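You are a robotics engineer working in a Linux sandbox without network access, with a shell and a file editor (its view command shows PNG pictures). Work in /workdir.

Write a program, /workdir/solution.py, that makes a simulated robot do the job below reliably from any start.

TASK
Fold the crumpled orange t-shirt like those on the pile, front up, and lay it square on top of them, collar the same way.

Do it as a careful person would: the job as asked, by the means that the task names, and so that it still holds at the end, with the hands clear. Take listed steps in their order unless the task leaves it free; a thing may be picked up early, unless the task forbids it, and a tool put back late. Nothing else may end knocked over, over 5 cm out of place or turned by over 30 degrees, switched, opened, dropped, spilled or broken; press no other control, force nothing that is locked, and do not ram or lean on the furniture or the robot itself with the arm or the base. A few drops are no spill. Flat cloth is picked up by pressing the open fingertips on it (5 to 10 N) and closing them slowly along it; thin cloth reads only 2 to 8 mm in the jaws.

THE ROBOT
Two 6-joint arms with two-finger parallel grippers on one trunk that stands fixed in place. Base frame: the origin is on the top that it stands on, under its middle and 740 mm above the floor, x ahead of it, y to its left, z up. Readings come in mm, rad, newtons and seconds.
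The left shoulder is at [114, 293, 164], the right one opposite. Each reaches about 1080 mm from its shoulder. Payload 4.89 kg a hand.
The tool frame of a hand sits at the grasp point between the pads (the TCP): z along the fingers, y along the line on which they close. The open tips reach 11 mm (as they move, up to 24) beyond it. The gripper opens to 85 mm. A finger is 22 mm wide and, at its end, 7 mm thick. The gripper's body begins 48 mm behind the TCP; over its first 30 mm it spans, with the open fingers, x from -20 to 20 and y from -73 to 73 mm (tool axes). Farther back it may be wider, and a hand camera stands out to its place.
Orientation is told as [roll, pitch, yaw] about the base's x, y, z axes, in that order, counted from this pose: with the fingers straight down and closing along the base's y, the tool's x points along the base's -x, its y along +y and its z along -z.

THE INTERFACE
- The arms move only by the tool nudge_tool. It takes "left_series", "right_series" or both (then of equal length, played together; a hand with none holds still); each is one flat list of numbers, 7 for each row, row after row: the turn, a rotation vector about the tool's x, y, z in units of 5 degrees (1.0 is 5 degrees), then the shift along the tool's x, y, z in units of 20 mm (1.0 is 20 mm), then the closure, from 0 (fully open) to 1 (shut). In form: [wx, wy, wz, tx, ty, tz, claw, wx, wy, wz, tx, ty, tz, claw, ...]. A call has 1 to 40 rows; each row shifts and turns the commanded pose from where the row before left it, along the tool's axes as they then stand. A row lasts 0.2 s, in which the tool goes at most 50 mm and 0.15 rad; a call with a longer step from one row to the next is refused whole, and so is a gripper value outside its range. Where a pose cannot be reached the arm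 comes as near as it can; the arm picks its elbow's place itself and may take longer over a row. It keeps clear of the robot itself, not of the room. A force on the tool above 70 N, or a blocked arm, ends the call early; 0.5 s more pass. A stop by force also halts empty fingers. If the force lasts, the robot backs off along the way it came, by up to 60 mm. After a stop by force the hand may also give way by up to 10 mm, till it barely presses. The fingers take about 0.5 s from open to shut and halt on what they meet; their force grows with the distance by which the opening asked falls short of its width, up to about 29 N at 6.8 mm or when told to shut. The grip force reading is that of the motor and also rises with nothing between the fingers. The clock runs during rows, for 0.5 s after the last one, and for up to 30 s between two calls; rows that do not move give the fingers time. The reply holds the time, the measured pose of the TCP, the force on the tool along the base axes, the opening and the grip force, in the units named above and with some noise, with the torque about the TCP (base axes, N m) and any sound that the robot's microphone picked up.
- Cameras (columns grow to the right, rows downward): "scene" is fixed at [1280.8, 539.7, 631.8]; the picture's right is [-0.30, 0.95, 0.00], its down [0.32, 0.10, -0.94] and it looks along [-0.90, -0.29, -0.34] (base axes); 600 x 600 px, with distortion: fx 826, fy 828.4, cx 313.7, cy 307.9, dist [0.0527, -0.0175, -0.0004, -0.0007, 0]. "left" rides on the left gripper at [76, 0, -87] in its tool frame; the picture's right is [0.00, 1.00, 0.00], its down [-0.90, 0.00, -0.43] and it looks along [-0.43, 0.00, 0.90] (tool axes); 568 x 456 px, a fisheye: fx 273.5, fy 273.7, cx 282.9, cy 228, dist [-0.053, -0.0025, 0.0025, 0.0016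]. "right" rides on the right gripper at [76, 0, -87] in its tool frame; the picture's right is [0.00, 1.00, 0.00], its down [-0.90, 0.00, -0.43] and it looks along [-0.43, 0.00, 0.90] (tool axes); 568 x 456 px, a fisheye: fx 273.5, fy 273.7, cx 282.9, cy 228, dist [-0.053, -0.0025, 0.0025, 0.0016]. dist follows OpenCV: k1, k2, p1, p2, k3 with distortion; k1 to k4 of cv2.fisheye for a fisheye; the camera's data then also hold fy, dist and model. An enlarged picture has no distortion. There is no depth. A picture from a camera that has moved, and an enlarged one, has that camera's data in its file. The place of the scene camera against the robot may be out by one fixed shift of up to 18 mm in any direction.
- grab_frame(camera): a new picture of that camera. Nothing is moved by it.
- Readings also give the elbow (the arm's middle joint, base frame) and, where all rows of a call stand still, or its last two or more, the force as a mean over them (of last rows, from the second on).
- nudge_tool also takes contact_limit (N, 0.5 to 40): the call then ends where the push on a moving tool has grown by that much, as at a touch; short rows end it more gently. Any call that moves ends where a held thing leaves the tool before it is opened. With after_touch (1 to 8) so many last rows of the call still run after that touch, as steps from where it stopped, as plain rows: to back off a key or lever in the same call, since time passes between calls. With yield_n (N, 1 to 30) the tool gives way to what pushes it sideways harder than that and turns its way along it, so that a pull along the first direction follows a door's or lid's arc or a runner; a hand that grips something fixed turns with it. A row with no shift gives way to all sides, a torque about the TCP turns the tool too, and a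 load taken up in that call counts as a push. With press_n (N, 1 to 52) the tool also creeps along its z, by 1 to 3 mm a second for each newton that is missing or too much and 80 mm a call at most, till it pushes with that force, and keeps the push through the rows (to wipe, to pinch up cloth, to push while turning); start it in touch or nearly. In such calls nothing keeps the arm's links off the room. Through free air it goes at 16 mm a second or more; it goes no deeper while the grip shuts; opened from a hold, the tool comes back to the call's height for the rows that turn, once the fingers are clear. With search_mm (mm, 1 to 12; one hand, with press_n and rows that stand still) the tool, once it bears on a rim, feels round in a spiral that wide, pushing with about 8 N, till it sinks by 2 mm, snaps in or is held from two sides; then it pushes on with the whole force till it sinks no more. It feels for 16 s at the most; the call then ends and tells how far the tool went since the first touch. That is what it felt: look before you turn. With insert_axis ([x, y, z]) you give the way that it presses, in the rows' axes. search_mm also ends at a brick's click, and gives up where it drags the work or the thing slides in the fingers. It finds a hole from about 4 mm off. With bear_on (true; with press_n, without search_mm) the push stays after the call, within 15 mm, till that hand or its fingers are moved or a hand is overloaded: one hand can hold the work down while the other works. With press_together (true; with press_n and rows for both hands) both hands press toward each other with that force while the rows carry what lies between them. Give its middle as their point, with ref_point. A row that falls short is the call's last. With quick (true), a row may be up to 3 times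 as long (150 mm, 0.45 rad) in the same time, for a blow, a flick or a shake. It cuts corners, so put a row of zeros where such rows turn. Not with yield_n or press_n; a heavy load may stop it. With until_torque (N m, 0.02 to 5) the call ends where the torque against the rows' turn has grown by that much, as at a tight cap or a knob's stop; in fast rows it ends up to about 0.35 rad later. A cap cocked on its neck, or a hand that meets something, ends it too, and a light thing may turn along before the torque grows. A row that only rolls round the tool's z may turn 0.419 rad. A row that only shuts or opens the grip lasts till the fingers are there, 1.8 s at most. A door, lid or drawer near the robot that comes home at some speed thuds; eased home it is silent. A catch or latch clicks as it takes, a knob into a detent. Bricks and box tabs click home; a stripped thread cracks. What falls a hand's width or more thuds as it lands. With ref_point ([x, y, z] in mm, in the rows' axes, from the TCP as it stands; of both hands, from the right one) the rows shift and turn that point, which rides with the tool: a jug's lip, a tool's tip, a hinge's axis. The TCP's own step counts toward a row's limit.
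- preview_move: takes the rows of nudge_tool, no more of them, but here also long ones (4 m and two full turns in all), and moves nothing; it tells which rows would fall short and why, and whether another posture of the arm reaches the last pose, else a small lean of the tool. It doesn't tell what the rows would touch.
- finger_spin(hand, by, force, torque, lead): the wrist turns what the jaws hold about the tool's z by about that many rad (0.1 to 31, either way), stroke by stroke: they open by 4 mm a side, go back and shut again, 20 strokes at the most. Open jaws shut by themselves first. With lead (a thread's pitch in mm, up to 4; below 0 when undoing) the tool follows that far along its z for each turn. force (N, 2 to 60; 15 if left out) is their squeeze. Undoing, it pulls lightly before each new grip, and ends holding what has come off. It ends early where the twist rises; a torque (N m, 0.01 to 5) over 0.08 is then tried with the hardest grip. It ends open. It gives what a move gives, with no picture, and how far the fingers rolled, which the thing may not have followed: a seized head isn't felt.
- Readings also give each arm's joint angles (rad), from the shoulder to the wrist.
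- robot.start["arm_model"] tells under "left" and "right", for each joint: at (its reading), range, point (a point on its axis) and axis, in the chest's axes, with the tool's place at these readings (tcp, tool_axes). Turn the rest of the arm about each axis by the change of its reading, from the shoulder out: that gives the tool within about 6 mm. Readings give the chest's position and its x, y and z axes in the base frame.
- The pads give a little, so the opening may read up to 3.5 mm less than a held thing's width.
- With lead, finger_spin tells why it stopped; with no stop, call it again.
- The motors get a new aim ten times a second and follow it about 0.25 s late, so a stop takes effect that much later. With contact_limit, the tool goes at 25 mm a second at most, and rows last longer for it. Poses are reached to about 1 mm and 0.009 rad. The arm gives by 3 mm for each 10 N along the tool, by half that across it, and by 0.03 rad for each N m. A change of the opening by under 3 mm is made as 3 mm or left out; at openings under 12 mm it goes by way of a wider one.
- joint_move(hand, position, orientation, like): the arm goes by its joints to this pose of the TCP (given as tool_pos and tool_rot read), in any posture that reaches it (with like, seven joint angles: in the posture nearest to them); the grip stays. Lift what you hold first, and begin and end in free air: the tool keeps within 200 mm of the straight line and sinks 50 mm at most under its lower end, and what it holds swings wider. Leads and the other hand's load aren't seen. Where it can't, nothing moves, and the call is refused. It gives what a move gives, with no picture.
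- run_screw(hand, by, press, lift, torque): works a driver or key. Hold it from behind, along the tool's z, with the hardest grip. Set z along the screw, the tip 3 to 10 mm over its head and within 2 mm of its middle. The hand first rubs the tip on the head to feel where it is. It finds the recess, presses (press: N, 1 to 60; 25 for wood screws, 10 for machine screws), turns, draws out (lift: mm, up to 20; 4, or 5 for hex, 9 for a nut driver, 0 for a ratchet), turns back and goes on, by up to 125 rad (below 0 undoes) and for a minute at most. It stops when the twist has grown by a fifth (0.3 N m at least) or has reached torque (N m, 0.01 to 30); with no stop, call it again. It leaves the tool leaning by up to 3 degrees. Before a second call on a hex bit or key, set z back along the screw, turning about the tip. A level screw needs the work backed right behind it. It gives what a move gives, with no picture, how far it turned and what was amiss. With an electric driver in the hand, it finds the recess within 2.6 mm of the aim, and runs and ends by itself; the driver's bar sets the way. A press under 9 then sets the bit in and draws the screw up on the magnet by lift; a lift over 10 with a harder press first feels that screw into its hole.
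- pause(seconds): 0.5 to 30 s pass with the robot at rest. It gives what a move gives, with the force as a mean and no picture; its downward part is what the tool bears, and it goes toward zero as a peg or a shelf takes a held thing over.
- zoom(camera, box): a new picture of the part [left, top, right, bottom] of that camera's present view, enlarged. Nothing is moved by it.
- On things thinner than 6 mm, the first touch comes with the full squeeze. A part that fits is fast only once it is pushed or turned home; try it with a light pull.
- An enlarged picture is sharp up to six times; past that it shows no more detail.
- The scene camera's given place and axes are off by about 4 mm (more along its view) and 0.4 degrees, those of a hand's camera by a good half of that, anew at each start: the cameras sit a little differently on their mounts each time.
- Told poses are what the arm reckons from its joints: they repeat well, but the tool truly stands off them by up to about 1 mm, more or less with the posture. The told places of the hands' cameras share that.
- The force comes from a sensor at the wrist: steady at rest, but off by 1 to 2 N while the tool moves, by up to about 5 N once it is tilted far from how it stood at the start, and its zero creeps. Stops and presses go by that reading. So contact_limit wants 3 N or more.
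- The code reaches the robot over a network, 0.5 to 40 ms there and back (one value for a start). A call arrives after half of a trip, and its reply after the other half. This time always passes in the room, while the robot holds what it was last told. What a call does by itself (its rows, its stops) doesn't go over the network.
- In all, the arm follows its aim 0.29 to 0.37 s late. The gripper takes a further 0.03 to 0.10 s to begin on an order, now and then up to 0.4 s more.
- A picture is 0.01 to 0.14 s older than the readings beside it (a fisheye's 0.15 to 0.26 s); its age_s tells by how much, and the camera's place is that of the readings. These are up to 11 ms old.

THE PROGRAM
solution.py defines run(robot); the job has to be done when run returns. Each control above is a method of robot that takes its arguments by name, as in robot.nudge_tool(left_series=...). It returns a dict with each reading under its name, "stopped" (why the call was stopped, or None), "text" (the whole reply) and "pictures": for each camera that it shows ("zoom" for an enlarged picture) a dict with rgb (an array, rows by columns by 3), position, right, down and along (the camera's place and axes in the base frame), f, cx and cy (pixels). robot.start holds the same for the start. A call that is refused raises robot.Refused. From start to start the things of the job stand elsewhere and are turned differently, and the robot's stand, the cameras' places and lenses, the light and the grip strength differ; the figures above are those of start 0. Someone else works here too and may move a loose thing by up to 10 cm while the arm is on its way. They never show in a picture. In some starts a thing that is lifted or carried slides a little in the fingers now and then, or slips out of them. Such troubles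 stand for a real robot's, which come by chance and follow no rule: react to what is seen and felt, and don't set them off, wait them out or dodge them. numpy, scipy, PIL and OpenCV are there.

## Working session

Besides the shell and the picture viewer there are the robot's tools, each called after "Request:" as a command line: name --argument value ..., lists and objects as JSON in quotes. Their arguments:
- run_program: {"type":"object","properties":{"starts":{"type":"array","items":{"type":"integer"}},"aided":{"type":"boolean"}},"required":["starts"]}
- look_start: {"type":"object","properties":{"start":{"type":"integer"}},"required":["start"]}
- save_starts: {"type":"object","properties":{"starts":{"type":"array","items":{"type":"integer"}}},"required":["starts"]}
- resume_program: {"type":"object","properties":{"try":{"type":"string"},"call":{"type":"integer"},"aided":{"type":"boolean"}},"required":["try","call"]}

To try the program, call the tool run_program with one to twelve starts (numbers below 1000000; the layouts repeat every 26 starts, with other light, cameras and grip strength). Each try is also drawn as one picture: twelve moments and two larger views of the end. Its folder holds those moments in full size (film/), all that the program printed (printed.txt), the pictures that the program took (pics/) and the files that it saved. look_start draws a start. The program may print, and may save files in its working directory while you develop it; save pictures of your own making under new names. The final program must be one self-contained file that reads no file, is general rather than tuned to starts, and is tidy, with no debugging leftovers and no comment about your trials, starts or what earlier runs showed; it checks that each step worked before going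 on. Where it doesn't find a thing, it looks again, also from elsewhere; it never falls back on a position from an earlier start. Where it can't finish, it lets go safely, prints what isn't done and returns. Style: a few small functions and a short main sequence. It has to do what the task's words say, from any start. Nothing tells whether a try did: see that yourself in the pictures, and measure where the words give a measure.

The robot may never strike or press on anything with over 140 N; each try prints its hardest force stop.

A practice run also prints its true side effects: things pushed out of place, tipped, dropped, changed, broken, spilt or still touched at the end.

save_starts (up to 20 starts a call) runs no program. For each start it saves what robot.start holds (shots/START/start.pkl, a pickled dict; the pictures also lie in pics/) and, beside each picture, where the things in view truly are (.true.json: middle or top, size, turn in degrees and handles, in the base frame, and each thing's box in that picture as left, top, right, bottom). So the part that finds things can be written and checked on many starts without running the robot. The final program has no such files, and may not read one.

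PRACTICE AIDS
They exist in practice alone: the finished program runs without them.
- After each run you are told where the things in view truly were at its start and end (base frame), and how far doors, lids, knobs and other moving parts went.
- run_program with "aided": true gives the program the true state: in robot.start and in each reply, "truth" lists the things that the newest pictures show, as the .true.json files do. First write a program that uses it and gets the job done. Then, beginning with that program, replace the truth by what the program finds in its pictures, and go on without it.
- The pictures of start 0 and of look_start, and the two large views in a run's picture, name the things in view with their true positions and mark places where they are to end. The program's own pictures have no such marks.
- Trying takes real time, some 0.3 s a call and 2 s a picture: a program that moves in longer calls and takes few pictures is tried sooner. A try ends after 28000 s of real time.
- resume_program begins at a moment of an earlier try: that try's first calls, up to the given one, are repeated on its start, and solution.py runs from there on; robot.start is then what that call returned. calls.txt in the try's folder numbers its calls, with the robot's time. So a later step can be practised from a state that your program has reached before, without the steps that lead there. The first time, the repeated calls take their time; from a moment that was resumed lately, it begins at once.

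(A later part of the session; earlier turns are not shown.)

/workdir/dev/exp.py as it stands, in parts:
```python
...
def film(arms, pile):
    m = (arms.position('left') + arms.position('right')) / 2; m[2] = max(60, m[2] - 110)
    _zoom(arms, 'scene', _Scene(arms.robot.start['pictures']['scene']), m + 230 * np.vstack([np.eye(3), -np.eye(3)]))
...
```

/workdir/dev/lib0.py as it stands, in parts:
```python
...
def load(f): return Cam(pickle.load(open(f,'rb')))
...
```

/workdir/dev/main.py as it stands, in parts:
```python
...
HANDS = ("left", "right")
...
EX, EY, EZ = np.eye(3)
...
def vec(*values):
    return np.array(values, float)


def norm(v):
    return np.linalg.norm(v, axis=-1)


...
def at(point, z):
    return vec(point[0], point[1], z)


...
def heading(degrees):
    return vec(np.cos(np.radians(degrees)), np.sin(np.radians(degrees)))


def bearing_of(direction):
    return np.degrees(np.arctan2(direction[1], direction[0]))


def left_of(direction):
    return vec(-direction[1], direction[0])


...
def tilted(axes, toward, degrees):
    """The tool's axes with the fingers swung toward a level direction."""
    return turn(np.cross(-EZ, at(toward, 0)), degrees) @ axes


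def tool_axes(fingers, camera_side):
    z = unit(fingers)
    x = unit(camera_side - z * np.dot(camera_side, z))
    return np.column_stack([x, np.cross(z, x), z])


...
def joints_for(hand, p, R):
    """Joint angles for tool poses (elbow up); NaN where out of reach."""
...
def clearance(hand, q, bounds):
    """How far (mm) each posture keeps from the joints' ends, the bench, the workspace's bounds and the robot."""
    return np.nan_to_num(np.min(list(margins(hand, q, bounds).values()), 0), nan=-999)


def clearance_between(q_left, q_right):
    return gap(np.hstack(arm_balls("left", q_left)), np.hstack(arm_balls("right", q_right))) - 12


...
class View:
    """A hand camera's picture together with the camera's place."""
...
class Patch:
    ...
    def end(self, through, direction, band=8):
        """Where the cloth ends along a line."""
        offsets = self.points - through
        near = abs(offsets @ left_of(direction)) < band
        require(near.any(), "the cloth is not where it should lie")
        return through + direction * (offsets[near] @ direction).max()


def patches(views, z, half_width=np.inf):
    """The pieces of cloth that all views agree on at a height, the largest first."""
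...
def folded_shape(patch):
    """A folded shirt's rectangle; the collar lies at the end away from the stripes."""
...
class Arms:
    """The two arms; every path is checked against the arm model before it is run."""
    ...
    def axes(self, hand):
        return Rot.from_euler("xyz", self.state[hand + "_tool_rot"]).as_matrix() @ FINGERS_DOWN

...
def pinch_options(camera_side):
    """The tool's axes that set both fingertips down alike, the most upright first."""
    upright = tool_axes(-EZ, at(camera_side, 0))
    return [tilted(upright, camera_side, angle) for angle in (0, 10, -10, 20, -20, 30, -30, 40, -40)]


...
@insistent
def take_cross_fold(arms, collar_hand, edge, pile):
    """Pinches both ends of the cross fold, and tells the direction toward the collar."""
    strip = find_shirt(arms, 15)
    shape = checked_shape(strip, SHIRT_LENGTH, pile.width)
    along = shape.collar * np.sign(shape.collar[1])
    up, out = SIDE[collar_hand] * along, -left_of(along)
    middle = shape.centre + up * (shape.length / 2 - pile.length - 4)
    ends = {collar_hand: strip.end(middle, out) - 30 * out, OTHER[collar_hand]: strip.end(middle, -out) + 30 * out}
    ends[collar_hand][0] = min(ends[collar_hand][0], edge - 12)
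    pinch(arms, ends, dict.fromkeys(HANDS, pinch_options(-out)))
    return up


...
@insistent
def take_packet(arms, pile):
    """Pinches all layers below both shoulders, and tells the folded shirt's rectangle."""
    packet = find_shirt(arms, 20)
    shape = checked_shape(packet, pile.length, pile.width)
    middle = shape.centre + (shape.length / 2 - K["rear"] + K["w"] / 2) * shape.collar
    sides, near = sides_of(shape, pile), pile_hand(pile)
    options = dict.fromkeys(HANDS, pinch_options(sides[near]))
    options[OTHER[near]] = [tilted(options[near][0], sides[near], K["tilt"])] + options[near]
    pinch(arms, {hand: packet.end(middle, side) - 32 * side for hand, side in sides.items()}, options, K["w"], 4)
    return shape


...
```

View /workdir/view/b.png

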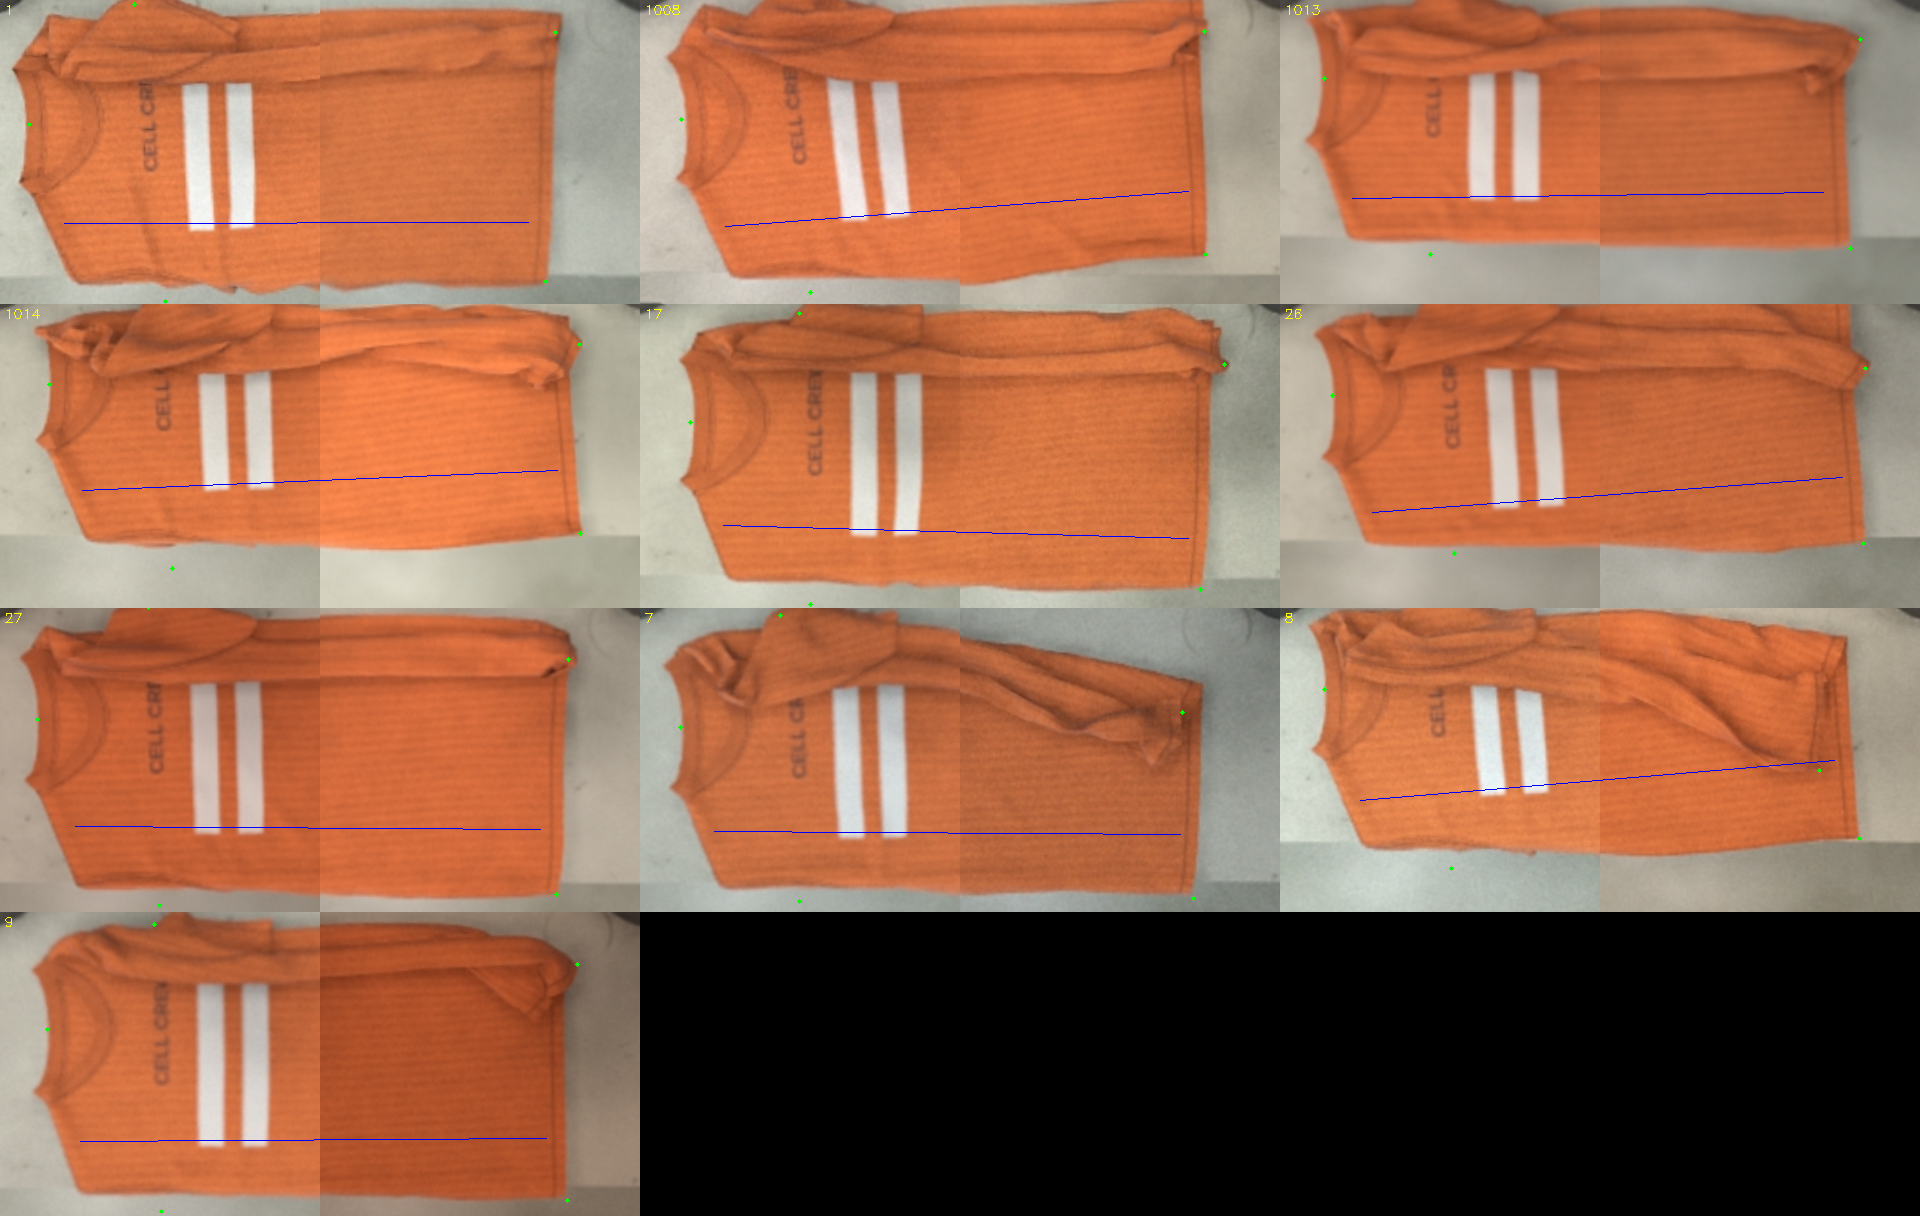

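```bash
cd /workdir && cat > /tmp/r1.py <<'E'
import sys,pickle; sys.path.insert(0,'/workdir/dev')
from main import *
class R: start=pickle.load(open('/workdir/shots/0/start.pkl','rb'))
a=Arms(R); a.bounds=[-255,900]
def room(tips,axes):
    q={h:joints_for(h,tips[h]-20*axes[h][:,2],axes[h]) for h in HANDS}
    return min(clearance('left',q['left'],a.bounds)[0],clearance('right',q['right'],a.bounds)[0],np.nan_to_num(clearance_between(q['left'],q['right']),nan=-99)[0])
L=pinch_options(EY)+pinch_options(-EY)+[tilted(tool_axes(-EZ,EY),-EX,p) for p in (25,40,55)]
for y in (567,617):
  for x in (100,125,150,175,200,230,260,300,340,380,420):
    out=[]
    for yaw in (-20,0,15,30,45,55):
      d=heading(90+yaw); ok=[t for t in range(10,86,5) if max(room(dict(left=vec(x,y+214,55),right=vec(x,y,55)),dict(left=l,right=tilted(tool_axes(-EZ,at(d,0)),d,t))) for l in L)>5]
      out.append(f'{yaw}:{min(ok)}-{max(ok)}' if ok else f'{yaw}:  -  ')
    print(y,x,*out)
E
python /tmp/r1.py; for k in 17 27 8 1 1008 7 9 1013 1014 26; do echo $k $(grep -E "p14 left|p21 left|p27 left|p34 left" runs/022_start$k/log.txt | awk '{print $NF}'); done; python - <<'E'
import json,glob
for k in range(26):
    T={}
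    for f in glob.glob(f'/workdir/shots/{k}/pics/*.true.json'):
        for t in json.load(open(f))['things']:
            m=t.get('middle') or t.get('top')
            if t['name']!='orange t-shirt': T[(t['name'][:12],*map(int,m))]=1
    print(k,list(T))
E
```

```text
567 100 -20:  -   0:  -   15:  -   30:  -   45:  -   55:  -  
567 125 -20:  -   0:  -   15:  -   30:  -   45:  -   55:  -  
567 150 -20:  -   0:  -   15:  -   30:  -   45:  -   55:70-75
567 175 -20:  -   0:  -   15:  -   30:  -   45:65-70 55:60-75
567 200 -20:  -   0:  -   15:  -   30:  -   45:60-70 55:55-75
567 230 -20:  -   0:  -   15:  -   30:60-65 45:40-70 55:  -  
567 260 -20:  -   0:  -   15:60-65 30:40-65 45:45-70 55:  -  
567 300 -20:  -   0:  -   15:35-65 30:35-65 45:60-70 55:  -  
567 340 -20:  -   0:30-60 15:35-65 30:45-65 45:  -   55:  -  
567 380 -20:  -   0:35-60 15:40-65 30:55-65 45:  -   55:  -  
567 420 -20:35-45 0:40-60 15:45-65 30:  -   45:  -   55:  -  
617 100 -20:  -   0:  -   15:  -   30:  -   45:  -   55:  -  
617 125 -20:  -   0:  -   15:  -   30:  -   45:  -   55:  -  
617 150 -20:  -   0:  -   15:  -   30:  -   45:  -   55:  -  
617 175 -20:  -   0:  -   15:  -   30:  -   45:  -   55:  -  
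617 200 -20:  -   0:  -   15:  -   30:  -   45:  -   55:  -  
617 230 -20:  -   0:  -   15:  -   30:60-65 45:  -   55:  -  
617 260 -20:  -   0:  -   15:65-65 30:60-60 45:  -   55:  -  
617 300 -20:  -   0:  -   15:50-65 30:  -   45:  -   55:  -  
617 340 -20:  -   0:45-60 15:60-60 30:  -   45:  -   55:  -  
617 380 -20:  -   0:55-60 15:  -   30:  -   45:  -   55:  -  
617 420 -20:  -   0:  -   15:  -   30:  -   45:  -   55:  -  
17 24.0 47.0 109.0 92.0
27 27.0 38.0 99.0
8 27.0 35.0 97.0 89.0
1 22.0 39.0 104.0
1008 21.0 40.0 100.0 78.0
7 24.0 46.0 108.0
9 27.0 42.0 105.0 83.0
1013 26.0 41.0 98.0 86.0
1014 36.0 43.0 107.0
26 26.0 41.0 98.0 86.0
0 []
1 []
2 []
3 []
4 []
5 []Traceback (most recent call last):
  File "<stdin>", line 7, in <module>
TypeError: 'NoneType' object is not iterable
```

```bash
cd /workdir && cat > /tmp/r1.py <<'E'
import sys,pickle; sys.path.insert(0,'/workdir/dev')
from main import *
B=[-255,900]
Ls=[tilted(tilted(tool_axes(-EZ,s*EY),EY,t),-EX,p) for s in (1,-1) for t in (0,-20,20) for p in PITCH] if 0 else None
def best(x,y,z,pitches):
    Ls=[(s,t,p) for s in (1,-1) for t in (0,-30,30) for p in pitches]
    LA=np.array([tilted(tilted(tool_axes(-EZ,s*EY),EY,t),-EX,p) for s,t,p in Ls])
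    ql=joints_for('left',vec(x,y+235,z)-22*LA[:,:,2],LA); cl=clearance('left',ql,B)
    Rs=[(yaw,t) for yaw in range(-20,61,2) for t in range(30,81,5)]
    RA=np.array([tilted(tool_axes(-EZ,at(heading(90+w),0)),heading(90+w),t) for w,t in Rs])
    qr=joints_for('right',vec(x,y,z)-22*RA[:,:,2],RA); cr=clearance('right',qr,B)
    res=[]
    for j in np.flatnonzero(cr>0):
        c=np.minimum(np.minimum(cl,cr[j]),np.nan_to_num(clearance_between(ql,qr[j:j+1]),nan=-99)); res.append((round(c.max()),Rs[j],Ls[c.argmax()]))
    ok=[r for r in res if r[0]>3]
    return max(res,default=None),(min(r[1][0] for r in ok),max(r[1][0] for r in ok),min(r[1][1] for r in ok)) if ok else None
for y in (555,605):
  for x in (100,115,130,150,170,190): print(y,x,'lay',best(x,y,75,(25,40)))
  for x in (260,290,320,370,420): print(y,x,'pull',best(x,y,52,(0,)))
E
python /tmp/r1.py; cat shots/6/pics/000_scene.true.json | head -c 1500
```

```text
555 100 lay ((-17, (60, 75), (1, 30, 40)), None)
555 115 lay ((-9, (60, 75), (1, 0, 40)), None)
555 130 lay ((2, (58, 75), (1, 0, 40)), None)
555 150 lay ((8, (56, 75), (1, 0, 40)), (52, 60, 70))
555 170 lay ((19, (60, 70), (1, 0, 40)), (48, 60, 55))
555 190 lay ((30, (60, 70), (1, 0, 40)), (36, 60, 50))
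555 260 pull ((40, (52, 65), (-1, 0, 0)), (18, 54, 30))
555 290 pull ((58, (48, 65), (-1, 0, 0)), (8, 50, 30))
555 320 pull ((75, (40, 55), (-1, 0, 0)), (-2, 46, 30))
555 370 pull ((87, (24, 45), (-1, -30, 0)), (-14, 38, 30))
555 420 pull ((87, (14, 45), (-1, -30, 0)), (-20, 28, 30))
605 100 lay ((-41, (50, 70), (1, 30, 40)), None)
605 115 lay ((-28, (50, 70), (1, 0, 40)), None)
605 130 lay ((-18, (48, 70), (1, 30, 40)), None)
605 150 lay ((-4, (46, 70), (-1, 30, 40)), None)
605 170 lay ((9, (44, 70), (1, 0, 40)), (40, 44, 70))
605 190 lay ((18, (40, 70), (1, 0, 40)), (34, 44, 65))
605 260 pull ((38, (34, 60), (-1, 0, 0)), (16, 36, 50))
605 290 pull ((42, (28, 60), (-1, 0, 0)), (12, 32, 45))
605 320 pull ((50, (22, 55), (-1, -30, 0)), (2, 26, 45))
605 370 pull ((56, (10, 55), (1, 0, 0)), (-12, 16, 45))
605 420 pull ((49, (-6, 55), (1, 0, 0)), (-18, 4, 50))
{"time_s": 0.0, "things": [{"name": "orange t-shirt", "centre": [183.0, 59.0, 41.0], "corners": [[312.0, 110.0, 12.0], [187.0, 211.0, 11.0], [74.0, 23.0, 2.0], [305.0, -67.0, 10.0]], "top_z": 125.0, "own_corners": [[220.0, 59.0, 2.0], [276.0, 134.0, 2.0], [153.0, 111.0, 1.0], [301.0, -32.0, 1.0]], "lies_open": 0.14, "neck": [173.0, 62.0, 3.0], "box": [50, 361, 292, 498]}, {"name": "folded orange t-shirt", "centre": [212.0, 724.0, 29.0], "size": [286.0, 372.0, 20.0], "yaw": 91.0, "tilt": 0, "foot_top_z": [20.0, 39.0], "box": [554, 418, 628, 517]}, {"name": "folded orange t-shirt", "centre": [194.0, 719.0, 9.0], "size": [286.0, 372.0, 20.0], "yaw": 89.0, "tilt": 0, "foot_top_z": [-4.0, 22.0], "box": [550, 428, 629, 549]}]}
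```

```bash
cd /workdir && cat > /tmp/m1.py <<'E'
import sys,glob,pickle; sys.path.insert(0,'/workdir/dev')
from main import *
np.set_printoptions(precision=0,suppress=True)
for r in sorted(glob.glob('/workdir/runs/022_*')):
  out=[r[-5:]]
  for st,z in(('take_cross_fold',15),('take_packet',20)):
    fs=sorted(glob.glob(f'{r}/p*t_{st}.pkl'))[:2]
    if not fs: continue
    D=[pickle.load(open(f,'rb')) for f in fs]; p=patches([View(d) for d in D],z,560)[0]; s=folded_shape(p)
    top=s.centre+s.length/2*s.collar; n=p.end(s.centre,s.collar); N=vec(*D[0]['truth']['neck'][:2])
    out+=[f'{st[5:10]} L{s.length:.0f} W{s.width:.0f} top-neck {(top-n)@s.collar:.0f} trueN-neck {(N-n)@s.collar:.0f} off {(N-s.centre)@left_of(s.collar):.0f}']
    C=np.array(D[0]['truth']['corners']); out+=[norm(np.diff(C[:3,:2],axis=0))]
  f=glob.glob(f'{r}/p18_left*.pkl')
  if f:
    d=pickle.load(open(f[0],'rb')); p=[q for q in patches([View(d)],30) if q.centre[1]>480][0]; s=folded_shape(p); T=[t for t in d['things'] if t['name'].startswith('folded')][0]
    out+=['pile',s.centre-T['centre'][:2],f"{bearing_of(-s.collar):.1f} top-neck {s.length/2-(p.end(s.centre,s.collar)-s.centre)@s.collar:.0f}"]
  print(*out)
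E
python /tmp/m1.py; python -c "
import pickle;d=pickle.load(open('/workdir/runs/022_start1008/p34_left_inspect.pkl','rb'));print(d['things'])"
```

```text
tart1 cross L673 W279 top-neck 30 trueN-neck -640 off -25 [657. 283.] packe L353 W284 top-neck 19 trueN-neck 12 off 23 [329. 280.] pile [6. 0.] 0.8 top-neck 13
t1006
t1008 cross L672 W282 top-neck 12 trueN-neck -650 off 1 [657. 289.] packe L360 W298 top-neck 20 trueN-neck 5 off -13 [333. 276.] pile [ 4. -5.] 1.0 top-neck 13
[{'name': 'orange t-shirt', 'centre': [274.0, 682.0, 53.0], 'corners': [[443.0, 556.0, 55.0], [415.0, 841.0, 64.0], [112.0, 803.0, 59.0], [116.0, 558.0, 43.0]], 'top_z': 78.0, 'own_corners': [[172.0, 591.0, 41.0], [137.0, 709.0, 49.0], [248.0, 640.0, 45.0], [255.0, 695.0, 50.0]], 'lies_open': 0.27, 'neck': [158.0, 685.0, 41.0]}, {'name': 'folded orange t-shirt', 'centre': [262.0, 674.0, 29.0], 'size': [286.0, 372.0, 20.0], 'yaw': 91.0, 'tilt': 0, 'foot_top_z': [20.0, 39.0]}, {'name': 'folded orange t-shirt', 'centre': [244.0, 669.0, 9.0], 'size': [286.0, 372.0, 20.0], 'yaw': 89.0, 'tilt': 0, 'foot_top_z': [-4.0, 22.0]}]Traceback (most recent call last):
  File "/tmp/m1.py", line 15, in <module>
    d=pickle.load(open(f[0],'rb')); p=[q for q in patches([View(d)],30) if q.centre[1]>480][0]; s=folded_shape(p); T=[t for t in d['things'] if t['name'].startswith('folded')][0]
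                                                                                                                     ~~~~~~~~~~~~~~~~~~~~~~~~~~~~~~~~~~~~~~~~~~~~~~~~~~~~~~~~~~^^^
IndexError: list index out of range
```

```bash
cd /workdir && sed -i "s/top=s.centre+s.length/s=s._replace(collar=-s.collar*np.sign(s.collar[1])); top=s.centre+s.length/; s/T=\[t for t in d\['things'\] if t\['name'\].startswith('folded')\]\[0\]/T=([t for t in d['things'] if t['name'].startswith('folded')]+[dict(centre=[211,724])])[0]/" /tmp/m1.py; python /tmp/m1.py
```

```text
tart1 cross L673 W279 top-neck 14 trueN-neck 10 off 25 [657. 283.] packe L353 W284 top-neck 19 trueN-neck 12 off 23 [329. 280.] pile [6. 0.] 0.8 top-neck 13
t1006
t1008 cross L672 W282 top-neck 20 trueN-neck 10 off -1 [657. 289.] packe L360 W298 top-neck 20 trueN-neck 5 off -13 [333. 276.] pile [ 4. -5.] 1.0 top-neck 13
t1013 cross L671 W278 top-neck 20 trueN-neck 9 off -14 [652. 279.] packe L335 W298 top-neck 21 trueN-neck 7 off -19 [311. 259.] pile [ 8. -2.] 1.3 top-neck 11
t1014 cross L676 W286 top-neck 16 trueN-neck 8 off 18 [659. 272.] packe L360 W312 top-neck 23 trueN-neck 12 off -1 [329. 273.] pile [-1.  1.] 1.1 top-neck 13
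art12
art17 cross L678 W282 top-neck 19 trueN-neck 15 off 18 [671. 289.] packe L356 W304 top-neck 22 trueN-neck 14 off 9 [323. 279.] pile [ 1. -1.] 0.4 top-neck 16
art26 cross L683 W277 top-neck 25 trueN-neck 9 off -0 [649. 280.] packe L348 W290 top-neck 18 trueN-neck 7 off -20 [309. 272.] pile [-1. -0.] 0.5 top-neck 17
art27 cross L681 W274 top-neck 20 trueN-neck 14 off 8 [653. 268.] packe L348 W286 top-neck 18 trueN-neck 15 off -0 [312. 275.] pile [2. 4.] 0.5 top-neck 15
tart7 cross L677 W274 top-neck 19 trueN-neck 10 off 16 [664. 277.] packe L352 W290 top-neck 24 trueN-neck 7 off 15 [308. 267.] pile [ 3. -5.] 0.5 top-neck 13
tart8 cross L669 W281 top-neck 22 trueN-neck 12 off 5 [281. 644.] packe L357 W304 top-neck 18 trueN-neck 9 off -12 [329. 280.] pile [ 3. -3.] 0.6 top-neck 17
tart9 cross L664 W276 top-neck 21 trueN-neck 17 off 5 [656. 265.] packe L349 W290 top-neck 21 trueN-neck 14 off -12 [320. 278.] pile [ 4. -1.] 0.9 top-neck 13
```

```bash
cd /workdir && python - <<'E'
import cv2,numpy as np
im=cv2.imread('runs/022_start1008/film.png'); print(im.shape)
h,w=im.shape[:2]; cv2.imwrite('view/a.png',im[int(h*0.58):])
E
```

```text
(1000, 1280, 3)
```

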